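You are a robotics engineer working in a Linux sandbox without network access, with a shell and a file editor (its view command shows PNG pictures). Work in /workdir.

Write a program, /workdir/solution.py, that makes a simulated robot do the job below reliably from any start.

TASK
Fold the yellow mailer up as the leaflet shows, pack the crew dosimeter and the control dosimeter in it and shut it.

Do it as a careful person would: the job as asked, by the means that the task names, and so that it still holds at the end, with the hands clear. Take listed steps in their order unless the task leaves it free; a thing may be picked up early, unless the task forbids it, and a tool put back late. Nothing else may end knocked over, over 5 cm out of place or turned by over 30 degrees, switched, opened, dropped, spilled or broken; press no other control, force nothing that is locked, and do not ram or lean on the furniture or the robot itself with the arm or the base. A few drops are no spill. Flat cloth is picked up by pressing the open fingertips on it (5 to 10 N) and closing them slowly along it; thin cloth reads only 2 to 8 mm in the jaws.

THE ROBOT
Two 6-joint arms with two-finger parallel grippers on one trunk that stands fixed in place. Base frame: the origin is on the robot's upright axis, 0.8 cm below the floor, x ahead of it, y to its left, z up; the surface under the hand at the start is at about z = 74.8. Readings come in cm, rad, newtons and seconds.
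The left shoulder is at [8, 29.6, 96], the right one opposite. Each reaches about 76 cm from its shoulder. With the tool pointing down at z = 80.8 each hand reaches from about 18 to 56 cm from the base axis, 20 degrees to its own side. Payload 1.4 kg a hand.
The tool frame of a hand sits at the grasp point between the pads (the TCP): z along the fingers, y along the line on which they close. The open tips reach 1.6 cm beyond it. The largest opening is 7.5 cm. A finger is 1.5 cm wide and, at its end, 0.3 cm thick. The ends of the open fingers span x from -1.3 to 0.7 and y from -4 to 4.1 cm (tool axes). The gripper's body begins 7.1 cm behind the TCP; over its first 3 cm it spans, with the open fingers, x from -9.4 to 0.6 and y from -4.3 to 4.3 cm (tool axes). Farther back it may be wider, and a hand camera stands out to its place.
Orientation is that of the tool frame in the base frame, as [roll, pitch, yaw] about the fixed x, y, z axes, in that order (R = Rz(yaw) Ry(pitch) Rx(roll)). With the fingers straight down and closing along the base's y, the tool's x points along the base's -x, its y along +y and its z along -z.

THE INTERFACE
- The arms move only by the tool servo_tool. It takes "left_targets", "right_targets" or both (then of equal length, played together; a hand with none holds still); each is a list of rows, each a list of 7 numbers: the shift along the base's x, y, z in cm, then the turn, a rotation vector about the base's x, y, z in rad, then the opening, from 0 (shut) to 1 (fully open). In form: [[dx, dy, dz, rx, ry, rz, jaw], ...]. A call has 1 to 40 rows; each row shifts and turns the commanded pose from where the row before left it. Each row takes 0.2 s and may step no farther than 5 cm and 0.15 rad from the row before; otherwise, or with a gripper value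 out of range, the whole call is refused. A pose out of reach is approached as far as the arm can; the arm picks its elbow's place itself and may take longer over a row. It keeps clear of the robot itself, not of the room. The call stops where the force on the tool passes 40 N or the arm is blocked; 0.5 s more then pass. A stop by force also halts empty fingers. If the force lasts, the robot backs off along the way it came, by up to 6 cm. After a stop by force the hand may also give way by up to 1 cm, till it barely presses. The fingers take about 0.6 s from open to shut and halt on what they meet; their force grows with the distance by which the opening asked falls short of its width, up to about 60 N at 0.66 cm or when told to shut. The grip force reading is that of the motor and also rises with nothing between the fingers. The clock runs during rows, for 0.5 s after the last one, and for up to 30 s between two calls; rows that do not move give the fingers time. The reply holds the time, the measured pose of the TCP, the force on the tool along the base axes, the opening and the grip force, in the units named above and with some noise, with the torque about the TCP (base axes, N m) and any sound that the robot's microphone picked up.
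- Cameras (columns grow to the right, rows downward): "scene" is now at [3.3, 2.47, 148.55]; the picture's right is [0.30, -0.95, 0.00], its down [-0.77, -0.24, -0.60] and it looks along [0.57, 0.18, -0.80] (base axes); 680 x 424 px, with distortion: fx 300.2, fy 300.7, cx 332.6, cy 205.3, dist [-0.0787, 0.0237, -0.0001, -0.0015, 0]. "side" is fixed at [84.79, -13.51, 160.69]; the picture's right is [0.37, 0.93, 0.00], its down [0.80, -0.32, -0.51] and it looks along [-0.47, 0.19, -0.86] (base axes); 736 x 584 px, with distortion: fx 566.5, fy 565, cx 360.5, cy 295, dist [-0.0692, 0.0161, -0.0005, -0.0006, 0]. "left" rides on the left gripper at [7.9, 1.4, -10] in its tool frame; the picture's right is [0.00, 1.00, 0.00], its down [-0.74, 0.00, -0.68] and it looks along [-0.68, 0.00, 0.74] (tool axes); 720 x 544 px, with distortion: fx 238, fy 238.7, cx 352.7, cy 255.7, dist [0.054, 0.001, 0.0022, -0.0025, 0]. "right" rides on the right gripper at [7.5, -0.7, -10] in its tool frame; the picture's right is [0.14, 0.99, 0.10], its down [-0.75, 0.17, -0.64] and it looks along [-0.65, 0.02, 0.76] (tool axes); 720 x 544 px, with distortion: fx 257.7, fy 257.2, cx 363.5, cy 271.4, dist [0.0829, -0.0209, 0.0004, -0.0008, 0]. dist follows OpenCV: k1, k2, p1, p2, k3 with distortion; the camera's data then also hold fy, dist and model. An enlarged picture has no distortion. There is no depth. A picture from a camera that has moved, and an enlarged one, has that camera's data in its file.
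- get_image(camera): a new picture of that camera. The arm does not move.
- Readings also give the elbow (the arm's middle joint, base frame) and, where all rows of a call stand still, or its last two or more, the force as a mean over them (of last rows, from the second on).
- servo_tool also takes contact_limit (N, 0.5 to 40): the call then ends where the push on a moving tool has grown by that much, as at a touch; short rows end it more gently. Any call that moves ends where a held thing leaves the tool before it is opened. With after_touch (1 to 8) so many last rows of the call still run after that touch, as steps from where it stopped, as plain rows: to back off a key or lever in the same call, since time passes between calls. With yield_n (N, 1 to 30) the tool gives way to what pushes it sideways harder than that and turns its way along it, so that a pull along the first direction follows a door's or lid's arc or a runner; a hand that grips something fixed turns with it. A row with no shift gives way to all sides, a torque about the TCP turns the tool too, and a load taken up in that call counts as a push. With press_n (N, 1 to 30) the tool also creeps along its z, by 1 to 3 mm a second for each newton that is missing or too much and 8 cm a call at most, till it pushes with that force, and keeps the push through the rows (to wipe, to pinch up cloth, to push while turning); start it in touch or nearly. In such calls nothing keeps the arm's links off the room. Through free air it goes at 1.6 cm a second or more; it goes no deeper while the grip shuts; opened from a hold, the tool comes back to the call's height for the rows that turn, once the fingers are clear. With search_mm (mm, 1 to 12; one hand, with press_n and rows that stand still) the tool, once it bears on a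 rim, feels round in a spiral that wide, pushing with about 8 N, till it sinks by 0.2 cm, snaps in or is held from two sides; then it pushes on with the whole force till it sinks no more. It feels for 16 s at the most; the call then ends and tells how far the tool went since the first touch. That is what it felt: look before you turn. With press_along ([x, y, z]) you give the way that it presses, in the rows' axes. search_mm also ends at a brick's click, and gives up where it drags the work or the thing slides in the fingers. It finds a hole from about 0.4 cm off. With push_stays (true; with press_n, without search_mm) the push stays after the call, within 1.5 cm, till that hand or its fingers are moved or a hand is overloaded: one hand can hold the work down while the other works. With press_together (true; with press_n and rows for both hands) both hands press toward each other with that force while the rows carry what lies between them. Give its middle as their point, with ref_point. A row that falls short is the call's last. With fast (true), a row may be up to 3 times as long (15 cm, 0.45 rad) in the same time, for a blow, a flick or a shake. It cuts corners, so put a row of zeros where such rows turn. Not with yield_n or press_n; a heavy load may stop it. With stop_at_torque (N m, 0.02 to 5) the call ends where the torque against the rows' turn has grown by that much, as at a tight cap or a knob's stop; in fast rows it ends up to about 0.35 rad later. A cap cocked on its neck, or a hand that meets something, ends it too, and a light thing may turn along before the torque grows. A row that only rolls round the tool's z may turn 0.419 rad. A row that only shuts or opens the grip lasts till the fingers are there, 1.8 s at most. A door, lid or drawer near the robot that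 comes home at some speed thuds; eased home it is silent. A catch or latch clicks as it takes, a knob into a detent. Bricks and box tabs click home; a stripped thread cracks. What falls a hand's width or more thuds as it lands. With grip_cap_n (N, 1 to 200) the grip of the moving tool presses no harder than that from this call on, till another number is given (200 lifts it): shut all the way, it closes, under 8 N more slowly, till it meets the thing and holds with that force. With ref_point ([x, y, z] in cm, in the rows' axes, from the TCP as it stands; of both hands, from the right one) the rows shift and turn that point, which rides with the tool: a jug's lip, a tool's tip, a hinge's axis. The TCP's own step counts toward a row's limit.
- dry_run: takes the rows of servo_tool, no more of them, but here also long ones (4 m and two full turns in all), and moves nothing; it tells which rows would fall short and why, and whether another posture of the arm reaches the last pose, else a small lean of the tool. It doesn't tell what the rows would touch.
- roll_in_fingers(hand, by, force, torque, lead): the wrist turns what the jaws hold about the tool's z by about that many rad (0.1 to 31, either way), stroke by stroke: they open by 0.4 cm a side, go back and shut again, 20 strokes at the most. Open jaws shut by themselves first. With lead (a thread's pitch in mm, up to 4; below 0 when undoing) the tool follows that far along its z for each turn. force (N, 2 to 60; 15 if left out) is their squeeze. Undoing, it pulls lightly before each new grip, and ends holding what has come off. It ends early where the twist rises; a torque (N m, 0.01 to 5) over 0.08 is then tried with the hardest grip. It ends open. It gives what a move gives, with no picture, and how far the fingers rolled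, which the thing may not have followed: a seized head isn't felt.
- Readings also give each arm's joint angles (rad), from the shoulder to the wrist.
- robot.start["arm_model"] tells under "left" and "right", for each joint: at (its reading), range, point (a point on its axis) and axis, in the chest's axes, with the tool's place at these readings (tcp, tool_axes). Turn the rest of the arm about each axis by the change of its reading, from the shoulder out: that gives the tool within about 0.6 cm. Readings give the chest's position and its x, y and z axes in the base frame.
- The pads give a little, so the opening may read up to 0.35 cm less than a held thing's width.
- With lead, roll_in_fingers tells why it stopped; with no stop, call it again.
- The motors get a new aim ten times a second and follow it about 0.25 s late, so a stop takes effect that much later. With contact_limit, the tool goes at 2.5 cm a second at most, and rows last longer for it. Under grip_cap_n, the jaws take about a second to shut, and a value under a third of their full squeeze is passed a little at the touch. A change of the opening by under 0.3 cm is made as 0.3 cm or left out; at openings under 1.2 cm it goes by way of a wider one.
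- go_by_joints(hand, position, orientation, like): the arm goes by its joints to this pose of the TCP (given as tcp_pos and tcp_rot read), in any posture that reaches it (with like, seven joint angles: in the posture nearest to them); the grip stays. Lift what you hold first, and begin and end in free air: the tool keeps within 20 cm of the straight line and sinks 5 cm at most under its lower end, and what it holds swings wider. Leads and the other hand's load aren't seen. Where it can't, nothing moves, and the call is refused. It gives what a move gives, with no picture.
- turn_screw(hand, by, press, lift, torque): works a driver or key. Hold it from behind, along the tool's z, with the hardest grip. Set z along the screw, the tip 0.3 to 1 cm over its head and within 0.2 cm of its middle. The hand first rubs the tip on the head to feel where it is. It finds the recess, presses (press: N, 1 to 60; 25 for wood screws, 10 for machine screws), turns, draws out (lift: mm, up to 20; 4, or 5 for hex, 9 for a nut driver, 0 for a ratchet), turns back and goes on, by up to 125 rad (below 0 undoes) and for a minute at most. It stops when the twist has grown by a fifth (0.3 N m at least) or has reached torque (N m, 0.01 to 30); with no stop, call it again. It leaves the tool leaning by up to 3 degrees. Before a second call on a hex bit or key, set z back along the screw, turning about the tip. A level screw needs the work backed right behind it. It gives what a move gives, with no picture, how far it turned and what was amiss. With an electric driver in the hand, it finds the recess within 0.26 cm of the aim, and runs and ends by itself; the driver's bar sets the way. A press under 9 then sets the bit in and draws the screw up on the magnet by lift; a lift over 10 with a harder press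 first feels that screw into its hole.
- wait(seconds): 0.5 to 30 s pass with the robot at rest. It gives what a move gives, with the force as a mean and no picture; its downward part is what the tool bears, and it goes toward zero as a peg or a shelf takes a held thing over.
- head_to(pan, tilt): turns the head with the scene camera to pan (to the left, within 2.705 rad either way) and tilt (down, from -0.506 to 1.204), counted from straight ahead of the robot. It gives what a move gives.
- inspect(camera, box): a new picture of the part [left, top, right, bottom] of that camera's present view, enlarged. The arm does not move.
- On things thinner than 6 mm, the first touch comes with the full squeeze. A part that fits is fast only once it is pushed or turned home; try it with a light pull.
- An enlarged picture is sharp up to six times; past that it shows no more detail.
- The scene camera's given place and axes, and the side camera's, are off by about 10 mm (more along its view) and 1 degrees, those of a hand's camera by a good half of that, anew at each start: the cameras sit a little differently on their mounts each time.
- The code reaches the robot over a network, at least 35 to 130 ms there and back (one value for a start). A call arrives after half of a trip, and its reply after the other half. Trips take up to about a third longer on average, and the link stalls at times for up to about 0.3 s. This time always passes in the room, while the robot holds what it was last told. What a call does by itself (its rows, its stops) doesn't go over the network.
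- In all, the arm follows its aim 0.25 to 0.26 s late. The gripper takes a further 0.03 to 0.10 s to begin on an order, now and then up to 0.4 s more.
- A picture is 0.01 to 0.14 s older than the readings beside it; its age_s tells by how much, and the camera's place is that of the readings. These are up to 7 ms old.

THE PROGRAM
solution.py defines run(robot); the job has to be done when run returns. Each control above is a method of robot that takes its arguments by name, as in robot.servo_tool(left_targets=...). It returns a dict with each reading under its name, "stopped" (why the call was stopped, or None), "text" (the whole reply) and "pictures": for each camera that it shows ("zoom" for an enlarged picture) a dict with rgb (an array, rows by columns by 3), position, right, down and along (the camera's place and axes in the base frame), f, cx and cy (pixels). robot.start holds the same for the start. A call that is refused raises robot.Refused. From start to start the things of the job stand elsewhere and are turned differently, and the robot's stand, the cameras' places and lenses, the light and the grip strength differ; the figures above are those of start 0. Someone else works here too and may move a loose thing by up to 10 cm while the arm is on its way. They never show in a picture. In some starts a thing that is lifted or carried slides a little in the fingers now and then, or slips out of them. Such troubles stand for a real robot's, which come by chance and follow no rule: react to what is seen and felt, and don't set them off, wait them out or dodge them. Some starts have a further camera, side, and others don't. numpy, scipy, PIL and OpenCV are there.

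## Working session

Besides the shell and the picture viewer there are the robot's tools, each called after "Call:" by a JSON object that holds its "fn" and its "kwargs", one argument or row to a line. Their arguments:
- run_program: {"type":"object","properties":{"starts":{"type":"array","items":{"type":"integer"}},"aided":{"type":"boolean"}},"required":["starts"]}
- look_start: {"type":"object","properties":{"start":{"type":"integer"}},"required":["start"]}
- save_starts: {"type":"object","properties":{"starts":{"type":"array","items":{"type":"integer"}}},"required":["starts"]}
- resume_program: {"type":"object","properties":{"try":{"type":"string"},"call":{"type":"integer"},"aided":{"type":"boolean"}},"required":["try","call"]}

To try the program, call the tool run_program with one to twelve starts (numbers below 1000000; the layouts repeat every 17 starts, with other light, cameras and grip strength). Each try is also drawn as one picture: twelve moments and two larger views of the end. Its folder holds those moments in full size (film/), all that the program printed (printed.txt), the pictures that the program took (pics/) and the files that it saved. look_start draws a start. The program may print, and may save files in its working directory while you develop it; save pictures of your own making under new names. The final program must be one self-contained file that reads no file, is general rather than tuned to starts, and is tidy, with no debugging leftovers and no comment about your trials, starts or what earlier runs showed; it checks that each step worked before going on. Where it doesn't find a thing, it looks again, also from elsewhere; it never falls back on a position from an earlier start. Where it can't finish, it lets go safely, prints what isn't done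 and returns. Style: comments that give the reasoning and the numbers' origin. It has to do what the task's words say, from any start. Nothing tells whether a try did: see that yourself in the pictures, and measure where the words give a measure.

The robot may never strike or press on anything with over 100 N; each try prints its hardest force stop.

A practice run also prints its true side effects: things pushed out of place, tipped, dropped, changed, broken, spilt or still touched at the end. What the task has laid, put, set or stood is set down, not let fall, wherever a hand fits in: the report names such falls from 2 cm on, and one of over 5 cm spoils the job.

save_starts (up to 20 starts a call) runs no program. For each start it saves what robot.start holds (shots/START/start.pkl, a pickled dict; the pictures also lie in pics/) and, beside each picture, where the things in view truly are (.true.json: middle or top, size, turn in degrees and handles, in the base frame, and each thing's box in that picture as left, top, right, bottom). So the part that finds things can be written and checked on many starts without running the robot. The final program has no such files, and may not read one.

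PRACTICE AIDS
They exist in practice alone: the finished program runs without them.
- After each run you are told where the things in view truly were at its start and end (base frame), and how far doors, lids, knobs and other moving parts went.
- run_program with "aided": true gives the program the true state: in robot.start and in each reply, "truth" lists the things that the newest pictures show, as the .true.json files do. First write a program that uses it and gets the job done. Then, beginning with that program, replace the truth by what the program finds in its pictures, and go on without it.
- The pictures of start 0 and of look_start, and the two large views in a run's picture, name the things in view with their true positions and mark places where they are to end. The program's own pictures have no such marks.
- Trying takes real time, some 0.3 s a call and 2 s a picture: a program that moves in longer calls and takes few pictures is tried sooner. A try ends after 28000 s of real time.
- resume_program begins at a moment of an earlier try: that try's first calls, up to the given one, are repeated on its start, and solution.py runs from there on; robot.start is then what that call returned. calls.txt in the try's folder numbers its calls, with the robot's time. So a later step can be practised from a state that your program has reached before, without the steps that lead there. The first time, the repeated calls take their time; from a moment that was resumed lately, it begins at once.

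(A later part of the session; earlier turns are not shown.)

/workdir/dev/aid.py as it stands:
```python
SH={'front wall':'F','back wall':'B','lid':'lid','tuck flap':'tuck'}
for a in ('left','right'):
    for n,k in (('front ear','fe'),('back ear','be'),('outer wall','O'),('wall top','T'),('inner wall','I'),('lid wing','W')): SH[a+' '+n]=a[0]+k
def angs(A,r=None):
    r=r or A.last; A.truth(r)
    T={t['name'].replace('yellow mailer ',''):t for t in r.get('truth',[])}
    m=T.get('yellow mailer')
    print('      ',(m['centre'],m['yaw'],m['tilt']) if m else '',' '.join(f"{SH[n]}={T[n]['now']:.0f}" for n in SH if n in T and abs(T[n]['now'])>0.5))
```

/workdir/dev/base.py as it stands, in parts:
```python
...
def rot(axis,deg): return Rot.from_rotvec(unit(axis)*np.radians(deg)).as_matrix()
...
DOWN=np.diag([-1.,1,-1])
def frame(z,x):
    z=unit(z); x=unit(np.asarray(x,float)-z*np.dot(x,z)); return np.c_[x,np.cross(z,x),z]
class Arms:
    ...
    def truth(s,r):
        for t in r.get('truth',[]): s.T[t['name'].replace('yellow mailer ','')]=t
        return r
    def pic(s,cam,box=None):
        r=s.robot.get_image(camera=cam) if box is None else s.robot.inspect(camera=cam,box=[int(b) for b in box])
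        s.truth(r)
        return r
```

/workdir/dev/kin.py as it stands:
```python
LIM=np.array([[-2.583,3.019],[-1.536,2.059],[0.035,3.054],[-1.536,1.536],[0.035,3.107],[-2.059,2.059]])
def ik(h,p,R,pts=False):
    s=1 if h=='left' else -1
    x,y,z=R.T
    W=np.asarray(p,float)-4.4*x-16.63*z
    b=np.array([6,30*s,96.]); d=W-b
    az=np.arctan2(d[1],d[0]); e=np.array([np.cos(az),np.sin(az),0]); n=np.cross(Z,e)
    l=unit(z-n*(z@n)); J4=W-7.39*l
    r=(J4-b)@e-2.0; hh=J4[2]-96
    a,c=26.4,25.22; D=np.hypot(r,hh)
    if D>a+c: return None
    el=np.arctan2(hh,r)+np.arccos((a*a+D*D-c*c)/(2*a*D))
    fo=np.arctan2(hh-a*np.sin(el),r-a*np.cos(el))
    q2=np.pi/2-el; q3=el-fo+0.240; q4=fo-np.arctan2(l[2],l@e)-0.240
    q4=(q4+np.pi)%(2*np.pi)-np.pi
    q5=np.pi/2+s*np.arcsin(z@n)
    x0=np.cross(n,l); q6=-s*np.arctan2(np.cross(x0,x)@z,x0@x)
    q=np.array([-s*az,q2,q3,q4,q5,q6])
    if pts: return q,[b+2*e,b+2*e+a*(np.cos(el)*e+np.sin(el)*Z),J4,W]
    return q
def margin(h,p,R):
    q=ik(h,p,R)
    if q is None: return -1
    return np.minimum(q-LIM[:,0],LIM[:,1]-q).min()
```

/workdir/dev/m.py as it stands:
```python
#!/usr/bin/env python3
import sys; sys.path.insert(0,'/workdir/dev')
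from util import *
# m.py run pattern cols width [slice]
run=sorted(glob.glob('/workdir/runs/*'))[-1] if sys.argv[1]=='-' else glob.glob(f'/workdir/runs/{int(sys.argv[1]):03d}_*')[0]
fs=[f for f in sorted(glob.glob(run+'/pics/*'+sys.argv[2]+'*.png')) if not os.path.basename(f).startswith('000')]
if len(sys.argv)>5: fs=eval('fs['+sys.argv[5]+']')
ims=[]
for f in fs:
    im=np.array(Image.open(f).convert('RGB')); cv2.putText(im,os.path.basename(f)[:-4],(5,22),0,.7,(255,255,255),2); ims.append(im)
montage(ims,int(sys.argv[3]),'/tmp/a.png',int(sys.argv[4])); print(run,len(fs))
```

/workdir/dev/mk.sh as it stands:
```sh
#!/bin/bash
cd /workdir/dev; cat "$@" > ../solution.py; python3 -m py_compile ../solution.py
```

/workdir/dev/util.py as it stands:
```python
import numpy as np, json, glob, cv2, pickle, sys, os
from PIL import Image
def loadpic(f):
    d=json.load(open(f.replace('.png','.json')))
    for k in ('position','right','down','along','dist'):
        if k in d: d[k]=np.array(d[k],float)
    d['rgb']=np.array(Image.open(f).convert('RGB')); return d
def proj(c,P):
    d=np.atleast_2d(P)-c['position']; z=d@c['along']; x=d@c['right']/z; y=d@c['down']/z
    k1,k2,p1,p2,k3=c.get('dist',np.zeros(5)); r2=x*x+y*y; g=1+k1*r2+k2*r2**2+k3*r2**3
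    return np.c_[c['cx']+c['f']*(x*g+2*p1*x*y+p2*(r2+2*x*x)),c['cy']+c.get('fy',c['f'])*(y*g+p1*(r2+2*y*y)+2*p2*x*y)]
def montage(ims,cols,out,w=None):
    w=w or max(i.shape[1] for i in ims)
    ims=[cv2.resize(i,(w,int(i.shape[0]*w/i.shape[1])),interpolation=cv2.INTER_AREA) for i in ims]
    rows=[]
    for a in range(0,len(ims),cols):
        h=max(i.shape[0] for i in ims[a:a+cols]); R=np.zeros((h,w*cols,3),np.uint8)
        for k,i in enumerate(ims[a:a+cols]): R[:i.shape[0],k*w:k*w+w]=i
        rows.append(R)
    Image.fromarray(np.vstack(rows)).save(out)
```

View /tmp/a.png

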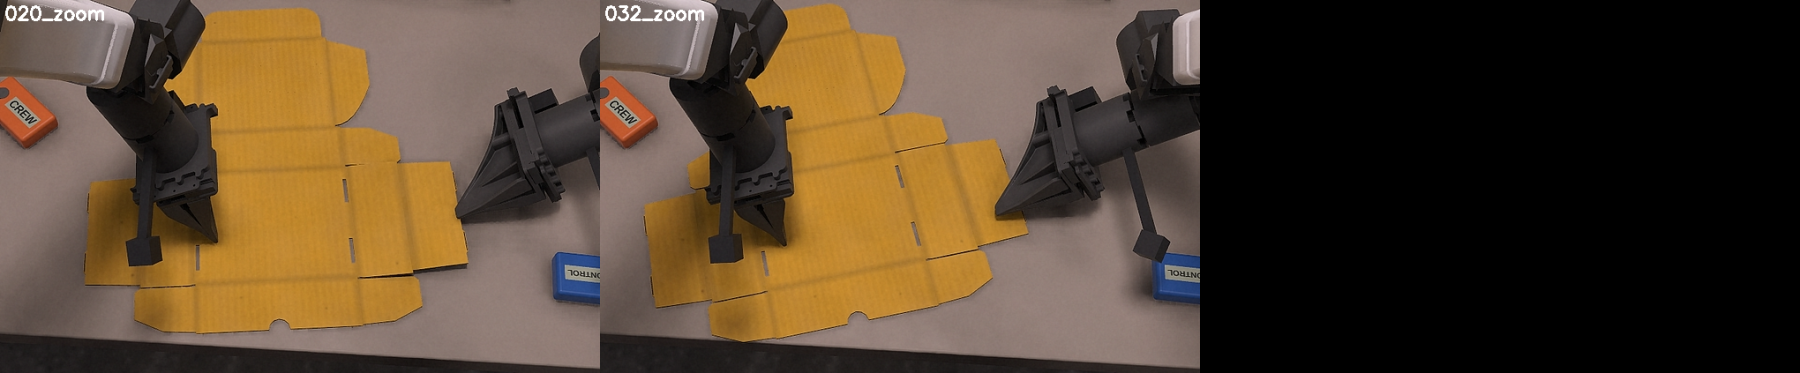

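```bash
cd /workdir/dev; cat > e2.py <<'E'
def run(robot):
    A=Arms(robot); robot.head_to(pan=0,tilt=1.1)
    c=np.array([41.5,1.8,74.4]); M=rot(Z,-86); P=lambda x,y,z: c+M@[x,y,z]
    def T(x,y,z,R,j=0): return (P(x,y,z)-1.6*R[:,2]+R[:,1]*j*3.75,R,j)
    def go(**k): s=A.go(**k); angs(A); return s
    def shot(): angs(A,A.pic('scene',[240,110,480,260]))
    RL=M@frame([.3,0,-1],[0,-1,0])
    go(left=T(-5,0,6,RL,0),speed=20)
    go(left=T(-5,0,-3.5,RL),speed=6)
    c[:2]=A.T['yellow mailer']['centre'][:2]
    j=1
    RR=M@frame([-np.tan(np.radians(58)),0,-1],[0,-1,0])
    y=0
    go(right=T(20.5,y,4,RR,j),speed=20)
    go(right=[T(20,y,0,RR,j),T(16.5,y,-.2,RR,j),T(16.5,y,2.6,RR,j)],speed=5,tag='stroke')
    for x,z in ((16,4.2),(14.8,5.6),(13,6),(11.5,4.5)):
        go(right=T(x,y,z,RR,j),speed=4,tag=f'{x} {z}')
    shot()
    go(right=T(20,y,1,RR,j)); j=0
    go(right=T(20,y,1,RR,j))
    for x,z in ((10,3.5),(8.2,3.5),(6.8,3.5),(5.5,3)):
        go(right=[T(13,y,1,RR,j),T(x,y,z,RR,j)],speed=6,tag=f'{x} {z}')
        go(right=T(15,y,1,RR,j),speed=6)
    shot()
    for i in range(3): angs(A,robot.wait(seconds=6))
E
./mk.sh base.py kin.py aid.py e2.py
```

```text
(no output)
```

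Call:
{"fn": "run_program", "kwargs": {
  "starts": [2],
  "aided": true
}}

```text
start 2: the program ran to its end; ended at 56 s after 24 calls; force stops 0; side effects: cm box is still touched; picture: runs/012_start2/film.png
truly, at the start (base frame, cm): yellow mailer middle [41.5, 1.8, 74.5], turned -86.0 degrees; crew dosimeter middle [55.3, 28.2, 75.4], turned -135.0 degrees; yellow mailer inside top [42.0, 1.9, 74.6], turned -86.0 degrees; control dosimeter middle [35.5, -31.3, 75.4], turned 84.0 degrees; yellow mailer right front ear middle [33.3, -9.5, 74.5], turned to -0.0 degrees (shut 90.0, open 0.0); yellow mailer right wall top middle [42.4, -11.8, 74.5], turned to 0.0 degrees (shut 90.0, open 0.0); yellow mailer right outer wall middle [42.2, -9.0, 74.5], turned to 0.0 degrees (shut 90.0, open 0.0); yellow mailer right inner wall middle [42.6, -14.6, 74.5], turned to 0.0 degrees (shut 90.0, open 0.0); yellow mailer front wall middle [32.5, 1.3, 74.5], turned to 0.0 degrees (shut 90.0, open 0.0); yellow mailer right back ear middle [51.1, -8.4, 74.5], turned to 0.0 degrees (shut 90.0, open 0.0); yellow mailer left front ear middle [32.0, 12.0, 74.5], turned to -0.0 degrees (shut 90.0, open 0.0); yellow mailer back wall middle [50.6, 2.4, 74.5], turned to -0.0 degrees (shut 90.0, open 0.0); yellow mailer left outer wall middle [40.8, 12.6, 74.5], turned to 0.0 degrees (shut 90.0, open 0.0); yellow mailer left wall top middle [40.7, 15.5, 74.5], turned to 0.0 degrees (shut 90.0, open 0.0); yellow mailer right lid wing middle [60.4, -6.3, 74.5], turned to 0.0 degrees (shut 90.0, open 0.0); yellow mailer left back ear middle [49.7, 13.2, 74.5], turned to 0.0 degrees (shut 90.0, open 0.0)
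truly, at the end (base frame, cm): yellow mailer middle [41.5, 1.8, 74.5], turned -86.0 degrees; crew dosimeter middle [55.3, 28.2, 75.4], turned -135.0 degrees; yellow mailer inside top [42.0, 1.8, 74.6], turned -86.0 degrees; control dosimeter middle [35.5, -31.3, 75.4], turned 84.0 degrees; yellow mailer left outer wall middle [40.9, 12.6, 74.5], turned to 0.0 degrees (shut 90.0, open 0.0); yellow mailer right wall top middle [42.2, -8.8, 79.4], turned to 13.2 degrees (shut 90.0, open 0.0); yellow mailer right outer wall middle [42.1, -7.6, 76.9], turned to 63.6 degrees (shut 90.0, open 0.0); yellow mailer left wall top middle [40.7, 15.4, 74.5], turned to -0.0 degrees (shut 90.0, open 0.0); yellow mailer right inner wall middle [42.2, -9.1, 82.2], turned to 6.4 degrees (shut 90.0, open 0.0); yellow mailer left back ear middle [49.8, 13.1, 74.5], turned to 0.0 degrees (shut 90.0, open 0.0); yellow mailer left inner wall middle [40.5, 18.2, 74.5], turned to -0.0 degrees (shut 90.0, open 0.0); yellow mailer right back ear middle [51.1, -8.4, 74.5], turned to 0.0 degrees (shut 90.0, open 0.0); yellow mailer left front ear middle [32.0, 12.0, 74.5], turned to 0.0 degrees (shut 90.0, open 0.0); yellow mailer back wall middle [50.6, 2.3, 74.5], turned to 0.0 degrees (shut 90.0, open 0.0); yellow mailer right front ear middle [33.3, -9.6, 74.5], turned to 0.0 degrees (shut 90.0, open 0.0); yellow mailer front wall middle [32.5, 1.2, 74.5], turned to 0.0 degrees (shut 90.0, open 0.0)
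truly, parts that move: yellow mailer right front ear turns from 90 (shut) to 0 (open) degrees: -0 at the start, -0 to -0 on the way, 0 at the end; yellow mailer right wall top turns from 90 (shut) to 0 (open) degrees: 0 at the start, 0 to 17.9 on the way, 13.2 at the end; yellow mailer right outer wall turns from 90 (shut) to 0 (open) degrees: 0 at the start, 0 to 130.3 on the way, 63.6 at the end; yellow mailer right inner wall turns from 90 (shut) to 0 (open) degrees: 0 at the start, 0 to 16.4 on the way, 6.4 at the end; yellow mailer front wall turns from 90 (shut) to 0 (open) degrees: 0 at the start, 0 to 0 on the way, 0 at the end; yellow mailer right back ear turns from 90 (shut) to 0 (open) degrees: 0 at the start, 0 to 0 on the way, 0 at the end; yellow mailer left front ear turns from 90 (shut) to 0 (open) degrees: -0 at the start, -0 to -0 on the way, 0 at the end; yellow mailer back wall turns from 90 (shut) to 0 (open) degrees: -0 at the start, -0 to -0 on the way, 0 at the end
| r [ 43.06 -15.55  80.11] e[ 0.45 -1.52 -0.92] a[-2.9 -0.8 -1. ] F[1.4, -5.9, -0.2] g7.5
       ([41.5, 1.8, 74.5], -86.0, 0) rO=2 rT=6 rI=6
12.9 16 4.2 | r [ 43.03 -14.75  81.77] e[ 0.46 -1.22 -0.86] a[-2.9 -0.7 -0.8] F[2.4, -4.5, 1.1] g7.5
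       ([41.5, 1.8, 74.5], -86.0, 0) rO=1 rT=18 rI=16
14.1 14.8 5.6 | r [ 42.5  -12.53  83.5 ] e[ 0.01 -0.19 -0.53] a[-1.6 -0.2  0.1] F[1.7, 0.3, -0.5] g7.5
       ([41.5, 1.8, 74.5], -86.0, 0) rT=11 rI=4
15.3 13 6 | r [ 42.32 -10.74  83.8 ] e[-0.04 -0.2  -0.63] a[-1.2  0.3 -0.1] F[1.1, -1.1, 0.2] g7.5
       ([41.5, 1.8, 74.5], -86.0, 0) rT=11 rI=4
16.5 11.5 4.5 | r [42.47 -9.16 83.04] e[ 0.21 -0.12  0.11] a[-0.7 -0.7 -0.1] F[0.4, 0.4, 1.3] g7.5
       ([41.5, 1.8, 74.5], -86.0, 0) rT=11 rI=4
       ([41.5, 1.8, 74.5], -86.0, 0) rT=11 rI=4
17.9  | r [ 42.9  -17.55  79.5 ] e[ 0.05 -0.03  0.07] a[-0.2 -0.2  0.1] F[-2.2, 0.9, 0.5] g7.5
       ([41.5, 1.8, 74.5], -86.0, 0) rT=10 rI=4
18.9  | r [ 43.04 -19.5   76.44] e[0.05 0.   0.19] a[ 0.  -0.3 -0.1] F[-3.3, 2.3, 1.4] g0.0
       ([41.5, 1.8, 74.5], -86.0, 0) rT=10 rI=4
21.5 10 3.5 | r [ 42.37 -10.04  78.06] e[ 0.08 -0.51 -0.69] a[-1.   0.3 -0.4] F[0.4, -1.4, -1.6] g0.0
       ([41.5, 1.8, 74.5], -86.0, 0) rO=48 rT=13 rI=7
23.0  | r [ 42.72 -14.56  76.17] e[ 0.08 -0.04 -0.08] a[-0.8 -0.1 -0. ] F[-0.6, 0.4, 0.5] g0.0
       ([41.5, 1.8, 74.5], -86.0, 0) rO=20 rT=13 rI=6
25.0 8.2 3.5 | r [42.24 -8.39 77.86] e[ 0.07 -0.66 -0.89] a[-1.4  0.2 -0.7] F[1.8, -1.8, -1.1] g0.0
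       ([41.5, 1.8, 74.5], -86.0, 0) rO=69 rT=13 rI=6
27.0  | r [ 42.65 -14.44  76.21] e[ 0.01  0.08 -0.04] a[-0.6 -0.  -0.1] F[0.0, 0.1, 0.2] g0.0
       ([41.5, 1.8, 74.5], -86.0, 0) rO=31 rT=13 rI=6
29.2 6.8 3.5 | r [42.19 -6.88 78.06] e[ 0.12 -0.54 -0.69] a[-1.2  0.5 -0.7] F[0.9, -1.5, 0.1] g0.0
       ([41.5, 1.8, 74.5], -86.0, 0) rO=101 rT=13 rI=6
31.4  | r [ 42.67 -14.48  76.23] e[ 0.03  0.04 -0.02] a[-0.4 -0.  -0.1] F[-1.0, 0.2, 0.3] g0.0
       ([41.5, 1.8, 74.5], -86.0, 0) rO=48 rT=13 rI=6
33.7 5.5 3 | r [42.23 -5.56 77.74] e[ 0.25 -0.52 -0.51] a[-0.8  0.5 -0.8] F[1.5, -1.4, 0.2] g0.0
       ([41.5, 1.8, 74.5], -86.0, 0) rO=130 rT=13 rI=6
36.1  | r [ 42.61 -14.44  76.27] e[-0.03  0.08  0.02] a[-0.4 -0.  -0.1] F[-2.3, 0.6, 1.0] g0.0
       ([41.5, 1.8, 74.5], -86.0, 0) rO=64 rT=13 rI=6
       ([41.5, 1.8, 74.5], -86.0, 0) rO=64 rT=13 rI=6
       ([41.5, 1.8, 74.5], -86.0, 0) rO=64 rT=13 rI=6
       ([41.5, 1.8, 74.5], -86.0, 0) rO=64 rT=13 rI=6
       ([41.5, 1.8, 74.5], -86.0, 0) rO=64 rT=13 rI=6
```

```bash
cd /workdir; head -14 $(ls -d runs/*|tail -1)/printed.txt | grep -v '0) $'; dev/m.py - '' 3 600
```

```text
4.2  | l [41.13  7.43 82.03] e[0.01 0.18 0.1 ] a[ 0.2 -0.4 -0.1] F[-3.1, 2.4, 0.2] g0.0
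6.4  | l [41.31  7.33 76.1 ] e[0.19 0.08 3.67] a[-1.4  0.3  0.3] F[-3.1, 5.3, 15.6] g0.0
8.8  | r [ 42.9  -17.89  82.53] e[0.01 0.13 0.1 ] a[-0.5 -0.3 -0.1] F[-1.1, 1.1, 0.6] g7.5
11.7 stroke | r [ 43.06 -15.55  80.11] e[ 0.45 -1.52 -0.92] a[-2.9 -0.8 -1. ] F[1.4, -5.9, -0.2] g7.5
       ([41.5, 1.8, 74.5], -86.0, 0) rO=2 rT=6 rI=6
12.9 16 4.2 | r [ 43.03 -14.75  81.77] e[ 0.46 -1.22 -0.86] a[-2.9 -0.7 -0.8] F[2.4, -4.5, 1.1] g7.5
       ([41.5, 1.8, 74.5], -86.0, 0) rO=1 rT=18 rI=16
14.1 14.8 5.6 | r [ 42.5  -12.53  83.5 ] e[ 0.01 -0.19 -0.53] a[-1.6 -0.2  0.1] F[1.7, 0.3, -0.5] g7.5
       ([41.5, 1.8, 74.5], -86.0, 0) rT=11 rI=4
15.3 13 6 | r [ 42.32 -10.74  83.8 ] e[-0.04 -0.2  -0.63] a[-1.2  0.3 -0.1] F[1.1, -1.1, 0.2] g7.5
       ([41.5, 1.8, 74.5], -86.0, 0) rT=11 rI=4
/workdir/runs/012_start2 2
```

View /tmp/a.png

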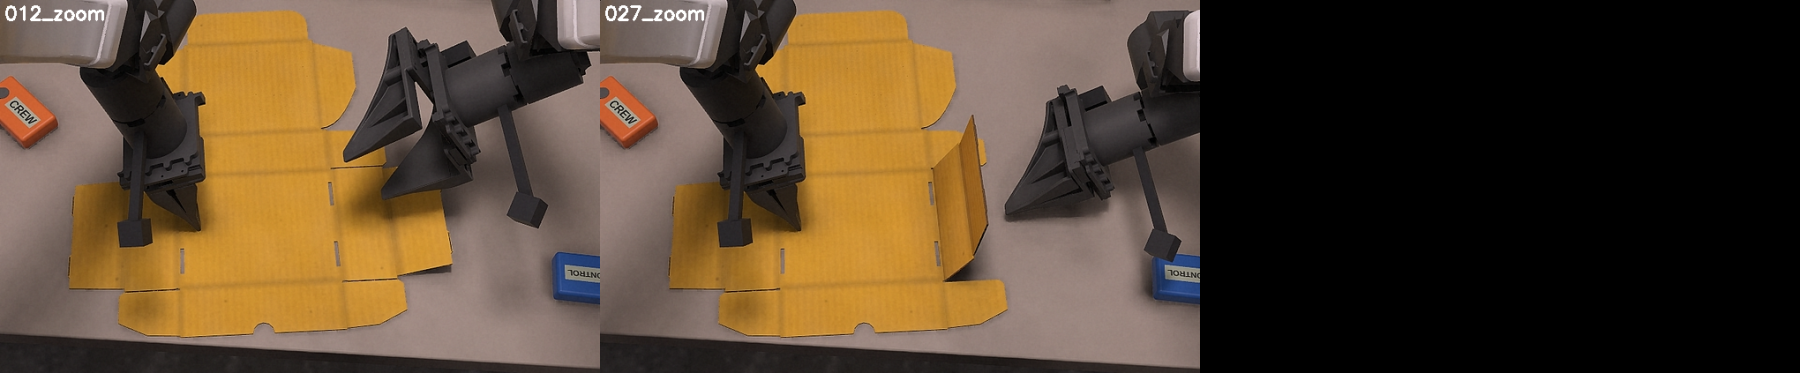

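```bash
cd /workdir/dev; tail -6 ../runs/012_start2/calls.txt; cat > e2.py <<'E'
def run(robot):
    A=Arms(robot)
    c=np.array([41.5,1.8,74.4]); M=rot(Z,-86); P=lambda x,y,z: c+M@[x,y,z]
    def T(x,y,z,R,j=0): return (P(x,y,z)-1.6*R[:,2]+R[:,1]*j*3.75,R,j)
    def go(**k): s=A.go(**k); angs(A); return s
    def shot(): angs(A,A.pic('scene',[240,110,480,260]))
    RL=M@frame([.3,0,-1],[0,-1,0])
    go(left=[T(-5,0,3,RL,0),T(-10,0,3,RL,0),T(-10,0,-2.5,RL,0)],speed=8)
    RR=M@frame([-np.tan(np.radians(58)),0,-1],[0,-1,0])
    R2=M@frame([-np.tan(np.radians(30)),0,-1],[0,-1,0])
    y=0
    for x,z in ((4.5,2.2),(4.3,1),(4.2,0),(4.2,-1)):
        go(right=[T(10,y,3.5,RR),T(7,y,4,RR),T(5.5,y,3,R2),T(x,y,z,R2)],speed=6,tag=f'{x} {z}')
        if z==-1: shot(); angs(A,robot.wait(seconds=5))
        go(right=[T(6,y,4,R2),T(9,y,4,RR),T(15,y,2,RR)],speed=6)
    shot()
    # push it back outward from inside
    go(right=[T(17,y,14,R2),T(4,y,14,R2),T(4,y,8,R2),T(9,y,8,R2),T(12,y,6,R2),T(13,y,3,R2)],speed=10,tag='back')
    go(right=[T(12,y,6,R2),T(9,y,8,R2),T(4,y,9,R2)],speed=10)
    go(right=[T(9,y,8,R2),T(12,y,6,R2),T(13,y,3,R2),T(12,y,0,R2)],speed=10,tag='back')
    go(right=[T(12,y,6,R2),T(9,y,8,R2),T(4,y,9,R2)],speed=10)
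    shot()
E
./mk.sh base.py kin.py aid.py e2.py
```

```text
19 33.7 s servo_tool
20 36.1 s servo_tool
21 36.2 s inspect
22 42.7 s wait
23 49.3 s wait
24 55.9 s wait
```

Call:
{"fn": "resume_program", "kwargs": {
  "try": "012_start2",
  "call": 26,
  "aided": true
}}

```text
refused: call: 1 to 24 in that try
```

```bash
cd /workdir; dev/m.py - '' 3 600
```

```text
/workdir/runs/012_start2 2
```

View /tmp/a.png

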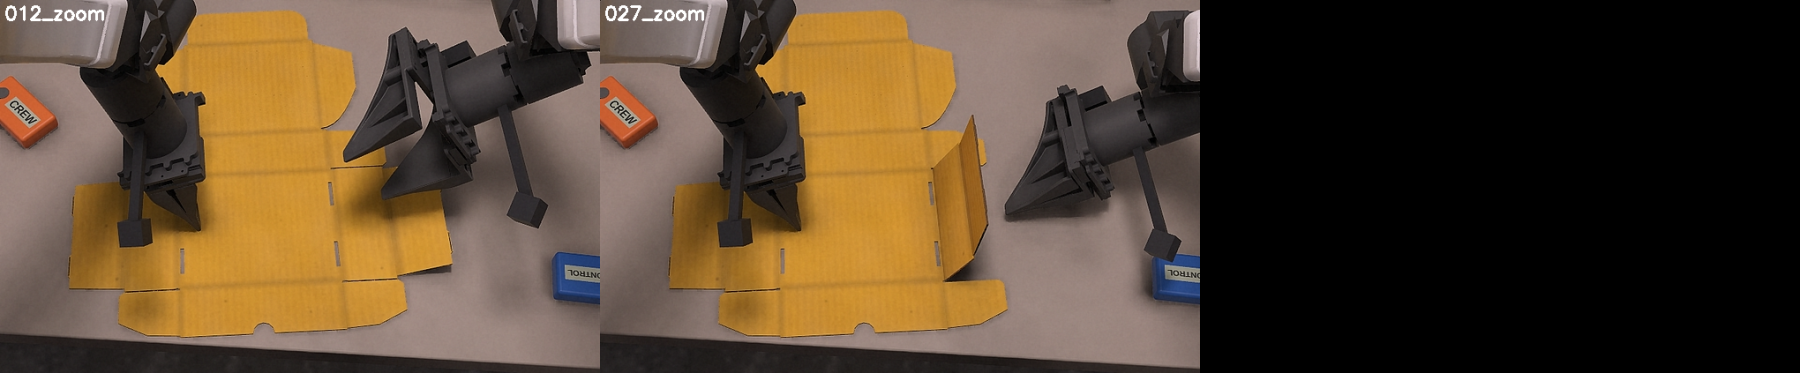

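Call:
{"fn": "resume_program", "kwargs": {
  "try": "012_start2",
  "call": 24,
  "aided": true
}}

```text
start 2: the program ran to its end; ended at 105 s after 17 calls; force stops 0; side effects: cm box is still touched; picture: runs/013_start2/film.png
truly, at the start (base frame, cm): yellow mailer middle [41.5, 1.8, 74.5], turned -86.0 degrees; crew dosimeter middle [55.3, 28.2, 75.4], turned -135.0 degrees; yellow mailer inside top [42.0, 1.9, 74.6], turned -86.0 degrees; control dosimeter middle [35.5, -31.3, 75.4], turned 84.0 degrees; yellow mailer right front ear middle [33.3, -9.5, 74.5], turned to -0.0 degrees (shut 90.0, open 0.0); yellow mailer right wall top middle [42.4, -11.8, 74.5], turned to 0.0 degrees (shut 90.0, open 0.0); yellow mailer right outer wall middle [42.2, -9.0, 74.5], turned to 0.0 degrees (shut 90.0, open 0.0); yellow mailer right inner wall middle [42.6, -14.6, 74.5], turned to 0.0 degrees (shut 90.0, open 0.0); yellow mailer front wall middle [32.5, 1.3, 74.5], turned to 0.0 degrees (shut 90.0, open 0.0); yellow mailer right back ear middle [51.1, -8.4, 74.5], turned to 0.0 degrees (shut 90.0, open 0.0); yellow mailer left front ear middle [32.0, 12.0, 74.5], turned to -0.0 degrees (shut 90.0, open 0.0); yellow mailer back wall middle [50.6, 2.4, 74.5], turned to -0.0 degrees (shut 90.0, open 0.0); yellow mailer left outer wall middle [40.8, 12.6, 74.5], turned to 0.0 degrees (shut 90.0, open 0.0); yellow mailer left wall top middle [40.7, 15.5, 74.5], turned to 0.0 degrees (shut 90.0, open 0.0); yellow mailer right lid wing middle [60.4, -6.3, 74.5], turned to 0.0 degrees (shut 90.0, open 0.0); yellow mailer left back ear middle [49.7, 13.2, 74.5], turned to 0.0 degrees (shut 90.0, open 0.0)
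truly, at the end (base frame, cm): yellow mailer middle [41.1, 4.3, 74.5], turned -88.0 degrees; crew dosimeter middle [55.3, 28.2, 75.4], turned -135.0 degrees; yellow mailer inside top [41.6, 4.3, 74.6], turned -88.0 degrees; control dosimeter middle [35.5, -31.3, 75.4], turned 84.0 degrees; yellow mailer left outer wall middle [40.8, 15.1, 74.5], turned to 0.0 degrees (shut 90.0, open 0.0); yellow mailer left wall top middle [40.7, 17.9, 74.5], turned to -0.0 degrees (shut 90.0, open 0.0); yellow mailer left back ear middle [49.7, 15.3, 74.5], turned to 0.0 degrees (shut 90.0, open 0.0); yellow mailer left inner wall middle [40.7, 20.7, 74.5], turned to -0.0 degrees (shut 90.0, open 0.0); yellow mailer right outer wall middle [41.4, -6.4, 75.5], turned to 20.7 degrees (shut 90.0, open 0.0); yellow mailer right wall top middle [41.5, -9.0, 76.5], turned to 8.8 degrees (shut 90.0, open 0.0); yellow mailer left front ear middle [31.9, 14.8, 74.5], turned to 0.0 degrees (shut 90.0, open 0.0); yellow mailer right inner wall middle [41.5, -11.3, 78.0], turned to 3.4 degrees (shut 90.0, open 0.0); yellow mailer back wall middle [50.2, 4.5, 74.5], turned to 0.0 degrees (shut 90.0, open 0.0); yellow mailer front wall middle [32.1, 4.0, 74.5], turned to 0.0 degrees (shut 90.0, open 0.0); yellow mailer right back ear middle [50.3, -6.3, 74.5], turned to 0.0 degrees (shut 90.0, open 0.0); yellow mailer right front ear middle [32.5, -6.7, 74.5], turned to 0.0 degrees (shut 90.0, open 0.0)
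truly, parts that move: yellow mailer right front ear turns from 90 (shut) to 0 (open) degrees: -0 at the start, -0 to -0 on the way, 0 at the end; yellow mailer right wall top turns from 90 (shut) to 0 (open) degrees: 0 at the start, 0 to 17.9 on the way, 8.8 at the end; yellow mailer right outer wall turns from 90 (shut) to 0 (open) degrees: 0 at the start, 0 to 130.3 on the way, 20.7 at the end; yellow mailer right inner wall turns from 90 (shut) to 0 (open) degrees: 0 at the start, 0 to 16.4 on the way, 3.4 at the end; yellow mailer front wall turns from 90 (shut) to 0 (open) degrees: 0 at the start, 0 to 0 on the way, 0 at the end; yellow mailer right back ear turns from 90 (shut) to 0 (open) degrees: 0 at the start, 0 to 0 on the way, 0 at the end; yellow mailer left front ear turns from 90 (shut) to 0 (open) degrees: -0 at the start, -0 to -0 on the way, 0 at the end; yellow mailer back wall turns from 90 (shut) to 0 (open) degrees: -0 at the start, -0 to -0 on the way, 0 at the end
58.5  | l [41.12 10.44 75.78] e[ 0.35 -1.79  2.35] a[-5.5  1.1  0.2] F[-3.8, 5.5, 24.8] g0.0
       ([41.1, 4.4, 74.5], -88.0, 0) rO=62 rT=13 rI=6
62.0 4.5 2.2 | r [41.92 -3.89 78.17] e[ 0.05 -0.4   0.18] a[ 0.1  0.5 -0.3] F[-0.2, -0.9, 0.4] g0.0
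       ([41.1, 4.3, 74.5], -88.0, 0) rO=99 rT=13 rI=6
65.2  | r [ 42.65 -14.52  77.21] e[ 0.01 -0.   -0.04] a[-0.1 -0.1  0.2] F[-1.7, -0.1, -0.3] g0.0
       ([41.1, 4.3, 74.5], -88.0, 0) rO=64 rT=13 rI=6
68.8 4.3 1 | r [41.96 -3.94 77.  ] e[ 0.1  -0.65  0.21] a[-0.3  0.4 -0.4] F[-2.7, -3.5, 1.8] g0.0
       ([41.1, 4.3, 74.5], -88.0, 0) rO=106 rT=13 rI=6
72.2  | r [ 42.71 -14.52  77.29] e[ 0.07 -0.    0.04] a[ 0.1 -0.1  0.2] F[-1.0, -0.2, 0.0] g0.0
       ([41.1, 4.3, 74.5], -88.0, 0) rO=64 rT=13 rI=6
75.9 4.2 0 | r [41.99 -4.16 76.13] e[ 0.14 -0.97  0.34] a[-1.   0.6 -0.8] F[-2.4, -2.1, -0.8] g0.0
       ([41.1, 4.3, 74.5], -88.0, 0) rO=79 rT=13 rI=6
79.5  | r [ 42.63 -14.54  77.28] e[-0.01 -0.02  0.03] a[0.  0.  0.1] F[-2.1, 0.8, 1.0] g0.0
       ([41.1, 4.3, 74.5], -88.0, 0) rO=64 rT=13 rI=6
83.5 4.2 -1 | r [42.16 -4.18 76.02] e[ 0.31 -0.99  1.23] a[-0.2  0.6 -0.9] F[-1.4, -6.2, 8.8] g0.0
       ([41.1, 4.3, 74.5], -88.0, 0) rO=77 rT=13 rI=6
       ([41.1, 4.3, 74.5], -88.0, 0) rO=77 rT=13 rI=6
       ([41.1, 4.3, 74.5], -88.0, 0) rO=77 rT=13 rI=6
92.9  | r [ 42.7  -14.59  77.36] e[ 0.06 -0.07  0.11] a[-0.1  0.1  0.3] F[-1.9, 0.5, 1.1] g0.0
       ([41.1, 4.3, 74.5], -88.0, 0) rO=64 rT=13 rI=6
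       ([41.1, 4.3, 74.5], -88.0, 0) rO=64 rT=13 rI=6
98.6 back | r [ 42.61 -11.97  79.09] e[ 0.15 -0.    0.3 ] a[ 0.2  0.  -0.1] F[-1.3, -0.1, 0.7] g0.0
       ([41.1, 4.3, 74.5], -88.0, 0) rO=16 rT=10 rI=4
100.5  | r [41.83 -2.98 85.  ] e[-0.    0.01  0.21] a[ 0.8 -0.1  0.2] F[-2.0, 0.0, -0.6] g0.0
       ([41.1, 4.3, 74.5], -88.0, 0) rO=38 rT=10 rI=4
102.9 back | r [ 42.63 -11.21  76.25] e[ 0.24 -0.24  0.46] a[ 0.3 -0.2 -0.2] F[0.2, -0.2, 0.1] g0.0
       ([41.1, 4.3, 74.5], -88.0, 0) rT=3 rI=1
105.1  | r [41.93 -2.97 85.04] e[0.1  0.02 0.25] a[ 0.9 -0.2  0.2] F[0.5, 0.0, 0.0] g0.0
       ([41.1, 4.3, 74.5], -88.0, 0) rO=21 rT=9 rI=3
       ([41.1, 4.3, 74.5], -88.0, 0) rO=21 rT=9 rI=3
```

```bash
cd /workdir; dev/m.py - '' 3 600
```

```text
/workdir/runs/013_start2 3
```

View /tmp/a.png

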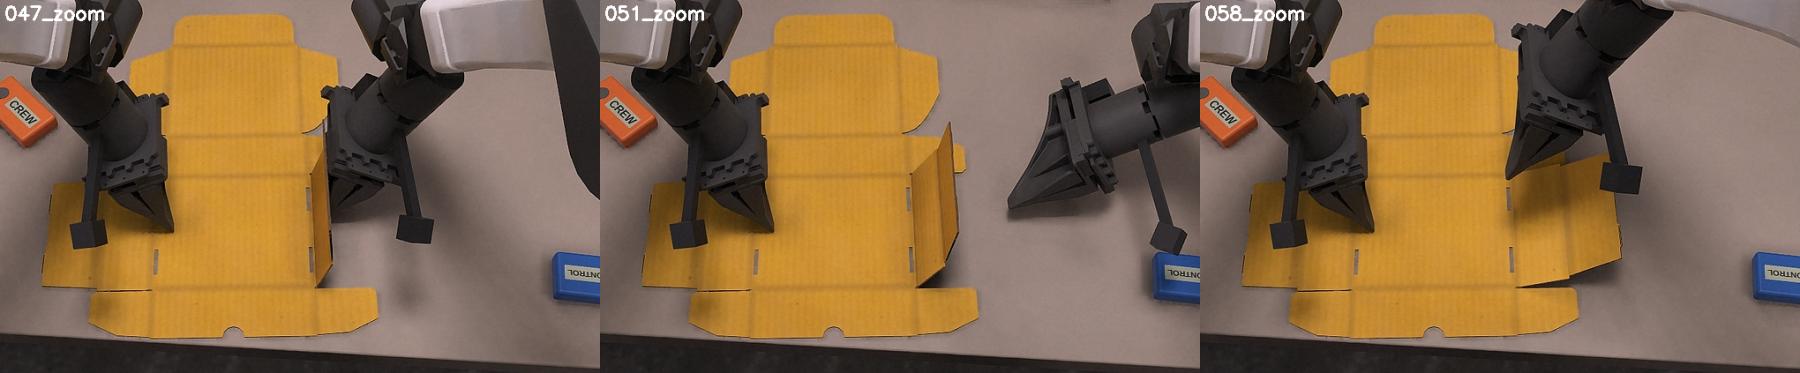

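```bash
cd /workdir/dev; cat > e2.py <<'E'
def run(robot):
    A=Arms(robot)
    c=np.array([41.5,1.8,74.4]); M=rot(Z,-86); P=lambda x,y,z: c+M@[x,y,z]
    def T(x,y,z,R,j=0): return (P(x,y,z)-1.6*R[:,2]+R[:,1]*j*3.75,R,j)
    def go(**k): s=A.go(**k); angs(A); return s
    def shot(): angs(A,A.pic('scene',[240,110,480,260]))
    RL=M@frame([.3,0,-1],[0,-1,0])
    A.cmd['left']=T(-5,0,-3.5,RL)[:2]
    go(left=[T(-5,0,3,RL,0),T(-10,0,3,RL,0),T(-10,0,-2.5,RL,0)],speed=8)
    RR=M@frame([-np.tan(np.radians(58)),0,-1],[0,-1,0])
    R2=M@frame([-np.tan(np.radians(30)),0,-1],[0,-1,0])
    y=0
    for x,z in ((4.5,2.2),(4.3,1),(4.2,0),(4.2,-1)):
        go(right=[T(10,y,3.5,RR),T(7,y,4,RR),T(5.5,y,3,R2),T(x,y,z,R2)],speed=6,tag=f'{x} {z}')
        if z==-1: shot(); angs(A,robot.wait(seconds=5))
        go(right=[T(6,y,4,R2),T(9,y,4,RR),T(15,y,2,RR)],speed=6)
    shot()
E
./mk.sh base.py kin.py aid.py e2.py
```

```text
(no output)
```

Call:
{"fn": "resume_program", "kwargs": {
  "try": "012_start2",
  "call": 24,
  "aided": true
}}

```text
start 2: the program ran to its end; ended at 94 s after 12 calls; force stops 0; side effects: cm box left side is still touched; picture: runs/014_start2/film.png
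truly, at the start (base frame, cm): yellow mailer middle [41.5, 1.8, 74.5], turned -86.0 degrees; crew dosimeter middle [55.3, 28.2, 75.4], turned -135.0 degrees; yellow mailer inside top [42.0, 1.9, 74.6], turned -86.0 degrees; control dosimeter middle [35.5, -31.3, 75.4], turned 84.0 degrees; yellow mailer right front ear middle [33.3, -9.5, 74.5], turned to -0.0 degrees (shut 90.0, open 0.0); yellow mailer right wall top middle [42.4, -11.8, 74.5], turned to 0.0 degrees (shut 90.0, open 0.0); yellow mailer right outer wall middle [42.2, -9.0, 74.5], turned to 0.0 degrees (shut 90.0, open 0.0); yellow mailer right inner wall middle [42.6, -14.6, 74.5], turned to 0.0 degrees (shut 90.0, open 0.0); yellow mailer front wall middle [32.5, 1.3, 74.5], turned to 0.0 degrees (shut 90.0, open 0.0); yellow mailer right back ear middle [51.1, -8.4, 74.5], turned to 0.0 degrees (shut 90.0, open 0.0); yellow mailer left front ear middle [32.0, 12.0, 74.5], turned to -0.0 degrees (shut 90.0, open 0.0); yellow mailer back wall middle [50.6, 2.4, 74.5], turned to -0.0 degrees (shut 90.0, open 0.0); yellow mailer left outer wall middle [40.8, 12.6, 74.5], turned to 0.0 degrees (shut 90.0, open 0.0); yellow mailer left wall top middle [40.7, 15.5, 74.5], turned to 0.0 degrees (shut 90.0, open 0.0); yellow mailer right lid wing middle [60.4, -6.3, 74.5], turned to 0.0 degrees (shut 90.0, open 0.0); yellow mailer left back ear middle [49.7, 13.2, 74.5], turned to 0.0 degrees (shut 90.0, open 0.0)
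truly, at the end (base frame, cm): yellow mailer middle [41.6, 1.8, 74.5], turned -86.0 degrees; crew dosimeter middle [55.3, 28.2, 75.4], turned -135.0 degrees; yellow mailer inside top [42.0, 1.8, 74.6], turned -86.0 degrees; control dosimeter middle [35.5, -31.3, 75.4], turned 84.0 degrees; yellow mailer left outer wall middle [40.9, 12.6, 74.5], turned to -0.0 degrees (shut 90.0, open 0.0); yellow mailer left wall top middle [40.7, 15.4, 74.5], turned to 0.1 degrees (shut 90.0, open 0.0); yellow mailer left inner wall middle [40.5, 18.2, 74.5], turned to -0.0 degrees (shut 90.0, open 0.0); yellow mailer left back ear middle [49.8, 13.1, 74.5], turned to 0.0 degrees (shut 90.0, open 0.0); yellow mailer right outer wall middle [42.0, -5.8, 77.1], turned to 104.1 degrees (shut 90.0, open 0.0); yellow mailer left front ear middle [32.0, 12.0, 74.5], turned to 0.0 degrees (shut 90.0, open 0.0); yellow mailer right wall top middle [42.0, -5.1, 79.8], turned to 9.6 degrees (shut 90.0, open 0.0); yellow mailer right back ear middle [51.1, -8.4, 74.5], turned to 0.0 degrees (shut 90.0, open 0.0); yellow mailer right front ear middle [33.3, -9.6, 74.5], turned to -0.0 degrees (shut 90.0, open 0.0); yellow mailer right inner wall middle [41.9, -3.8, 82.3], turned to 3.9 degrees (shut 90.0, open 0.0); yellow mailer back wall middle [50.6, 2.3, 74.5], turned to 0.0 degrees (shut 90.0, open 0.0); yellow mailer front wall middle [32.5, 1.2, 74.5], turned to 0.0 degrees (shut 90.0, open 0.0)
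truly, parts that move: yellow mailer right front ear turns from 90 (shut) to 0 (open) degrees: -0 at the start, -0 to -0 on the way, -0 at the end; yellow mailer right wall top turns from 90 (shut) to 0 (open) degrees: 0 at the start, 0 to 13.2 on the way, 9.6 at the end; yellow mailer right outer wall turns from 90 (shut) to 0 (open) degrees: 0 at the start, 0 to 172 on the way, 104.1 at the end; yellow mailer right inner wall turns from 90 (shut) to 0 (open) degrees: 0 at the start, 0 to 6.4 on the way, 3.9 at the end; yellow mailer front wall turns from 90 (shut) to 0 (open) degrees: 0 at the start, 0 to 0 on the way, 0 at the end; yellow mailer right back ear turns from 90 (shut) to 0 (open) degrees: 0 at the start, 0 to 0 on the way, 0 at the end; yellow mailer left front ear turns from 90 (shut) to 0 (open) degrees: -0 at the start, -0 to -0 on the way, 0 at the end; yellow mailer back wall turns from 90 (shut) to 0 (open) degrees: -0 at the start, -0 to -0 on the way, 0 at the end
59.1  | l [40.94 11.97 76.08] e[ 0.17 -0.26  2.65] a[-1.3  0.  -0. ] F[-3.1, 3.4, 11.4] g0.0
       ([41.5, 1.8, 74.5], -86.0, 0) rO=64 rT=13 rI=6
62.6 4.5 2.2 | r [41.92 -4.   78.07] e[ 0.05 -0.51  0.08] a[-0.3  0.4 -0.2] F[2.3, -0.6, 0.1] g0.0
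       ([41.5, 1.8, 74.5], -86.0, 0) rO=145 rT=13 rI=6
65.8  | r [ 42.67 -14.55  77.27] e[ 0.03 -0.03  0.02] a[-0.1  0.1  0.4] F[-1.9, 1.1, 0.4] g0.0
       ([41.5, 1.8, 74.5], -86.0, 0) rO=72 rT=13 rI=6
69.4 4.3 1 | r [41.82 -3.65 77.12] e[-0.04 -0.36  0.33] a[ 0.5  0.3 -0. ] F[-1.5, -0.9, 3.0] g0.0
       ([41.5, 1.8, 74.5], -86.0, 0) rO=163 rT=13 rI=6
72.8  | r [ 42.58 -14.47  77.25] e[-0.06  0.05  0.  ] a[-0.1 -0.2  0.2] F[-0.6, 0.6, 0.0] g0.0
       ([41.5, 1.8, 74.5], -86.0, 0) rO=83 rT=13 rI=6
76.5 4.2 0 | r [41.87 -3.39 76.68] e[ 0.02 -0.2   0.89] a[ 0.9  0.3 -0. ] F[-1.8, -2.5, 2.4] g0.0
       ([41.6, 1.8, 74.5], -86.0, 0) rO=172 rT=10 rI=4
80.1  | r [ 42.62 -14.55  77.28] e[-0.02 -0.03  0.03] a[0.1 0.  0.2] F[-1.7, -0.6, 0.7] g0.0
       ([41.6, 1.8, 74.5], -86.0, 0) rO=90 rT=10 rI=4
84.1 4.2 -1 | r [41.89 -3.6  76.55] e[ 0.04 -0.41  1.76] a[ 0.8  0.7 -0.3] F[-2.7, -4.9, 8.6] g0.0
       ([41.6, 1.8, 74.5], -86.0, 0) rO=172 rT=10 rI=4
       ([41.6, 1.8, 74.5], -86.0, 0) rO=172 rT=10 rI=4
       ([41.6, 1.8, 74.5], -86.0, 0) rO=172 rT=10 rI=4
93.5  | r [ 42.7  -14.6   77.32] e[ 0.06 -0.08  0.07] a[ 0.2 -0.2  0.2] F[-1.5, 1.3, 0.2] g0.0
       ([41.6, 1.8, 74.5], -86.0, 0) rO=104 rT=10 rI=4
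       ([41.6, 1.8, 74.5], -86.0, 0) rO=104 rT=10 rI=4
```

```bash
cd /workdir; dev/m.py - '' 3 600
```

```text
/workdir/runs/014_start2 2
```

View /tmp/a.png

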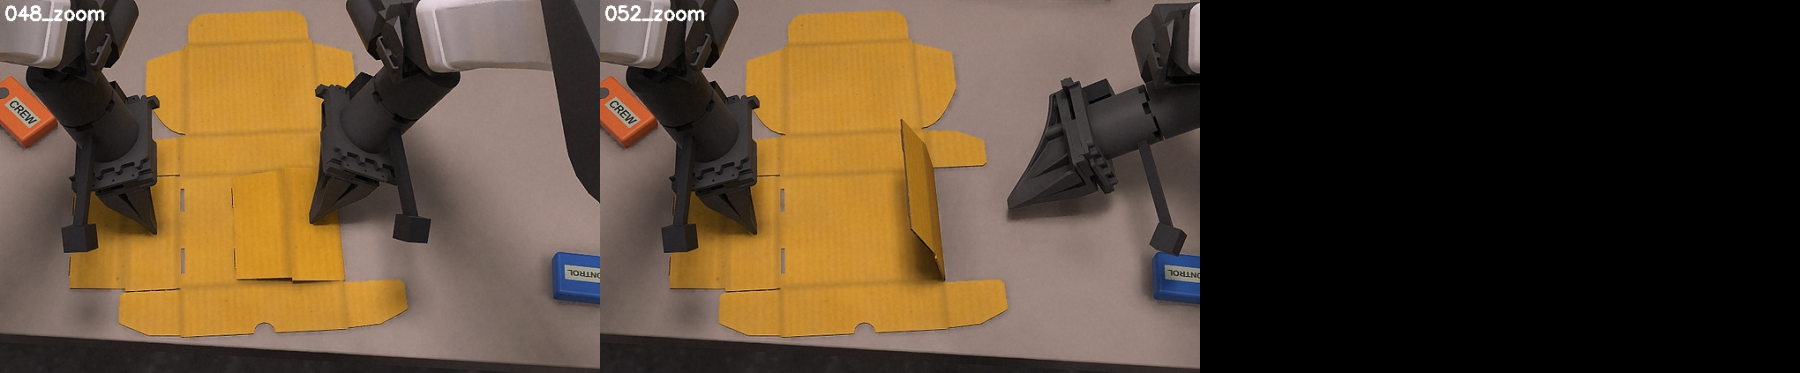

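```bash
cd /workdir/dev
cat > e3.py <<'E'
import pickle
def run(robot):
    t0=time.time()
    A=Arms(robot); A.truth(robot.start)
    m=A.T['yellow mailer']; c=np.array(m['centre']); M=rot(Z,m['yaw']); mid=c+M@[0,7,0]
    A.go(left=([24,48,96],DOWN,1),right=([24,-48,96],DOWN,1),speed=22)
    robot.head_to(pan=float(np.arctan2(mid[1],mid[0])),tilt=float(min(1.2,np.arctan2(73,np.hypot(*mid[:2])-2))))
    r=A.pic('scene'); k=r['pictures']['scene']
    hw=k['f']*.27
    A.pic('scene',[k['cx']-hw*1.6,k['cy']-hw,k['cx']+hw*1.6,k['cy']+hw*1.1])
    json.dump(A.T,open('truth.json','w'))
    print(t0,time.time())
E
./mk.sh base.py kin.py aid.py e3.py
```

```text
(no output)
```

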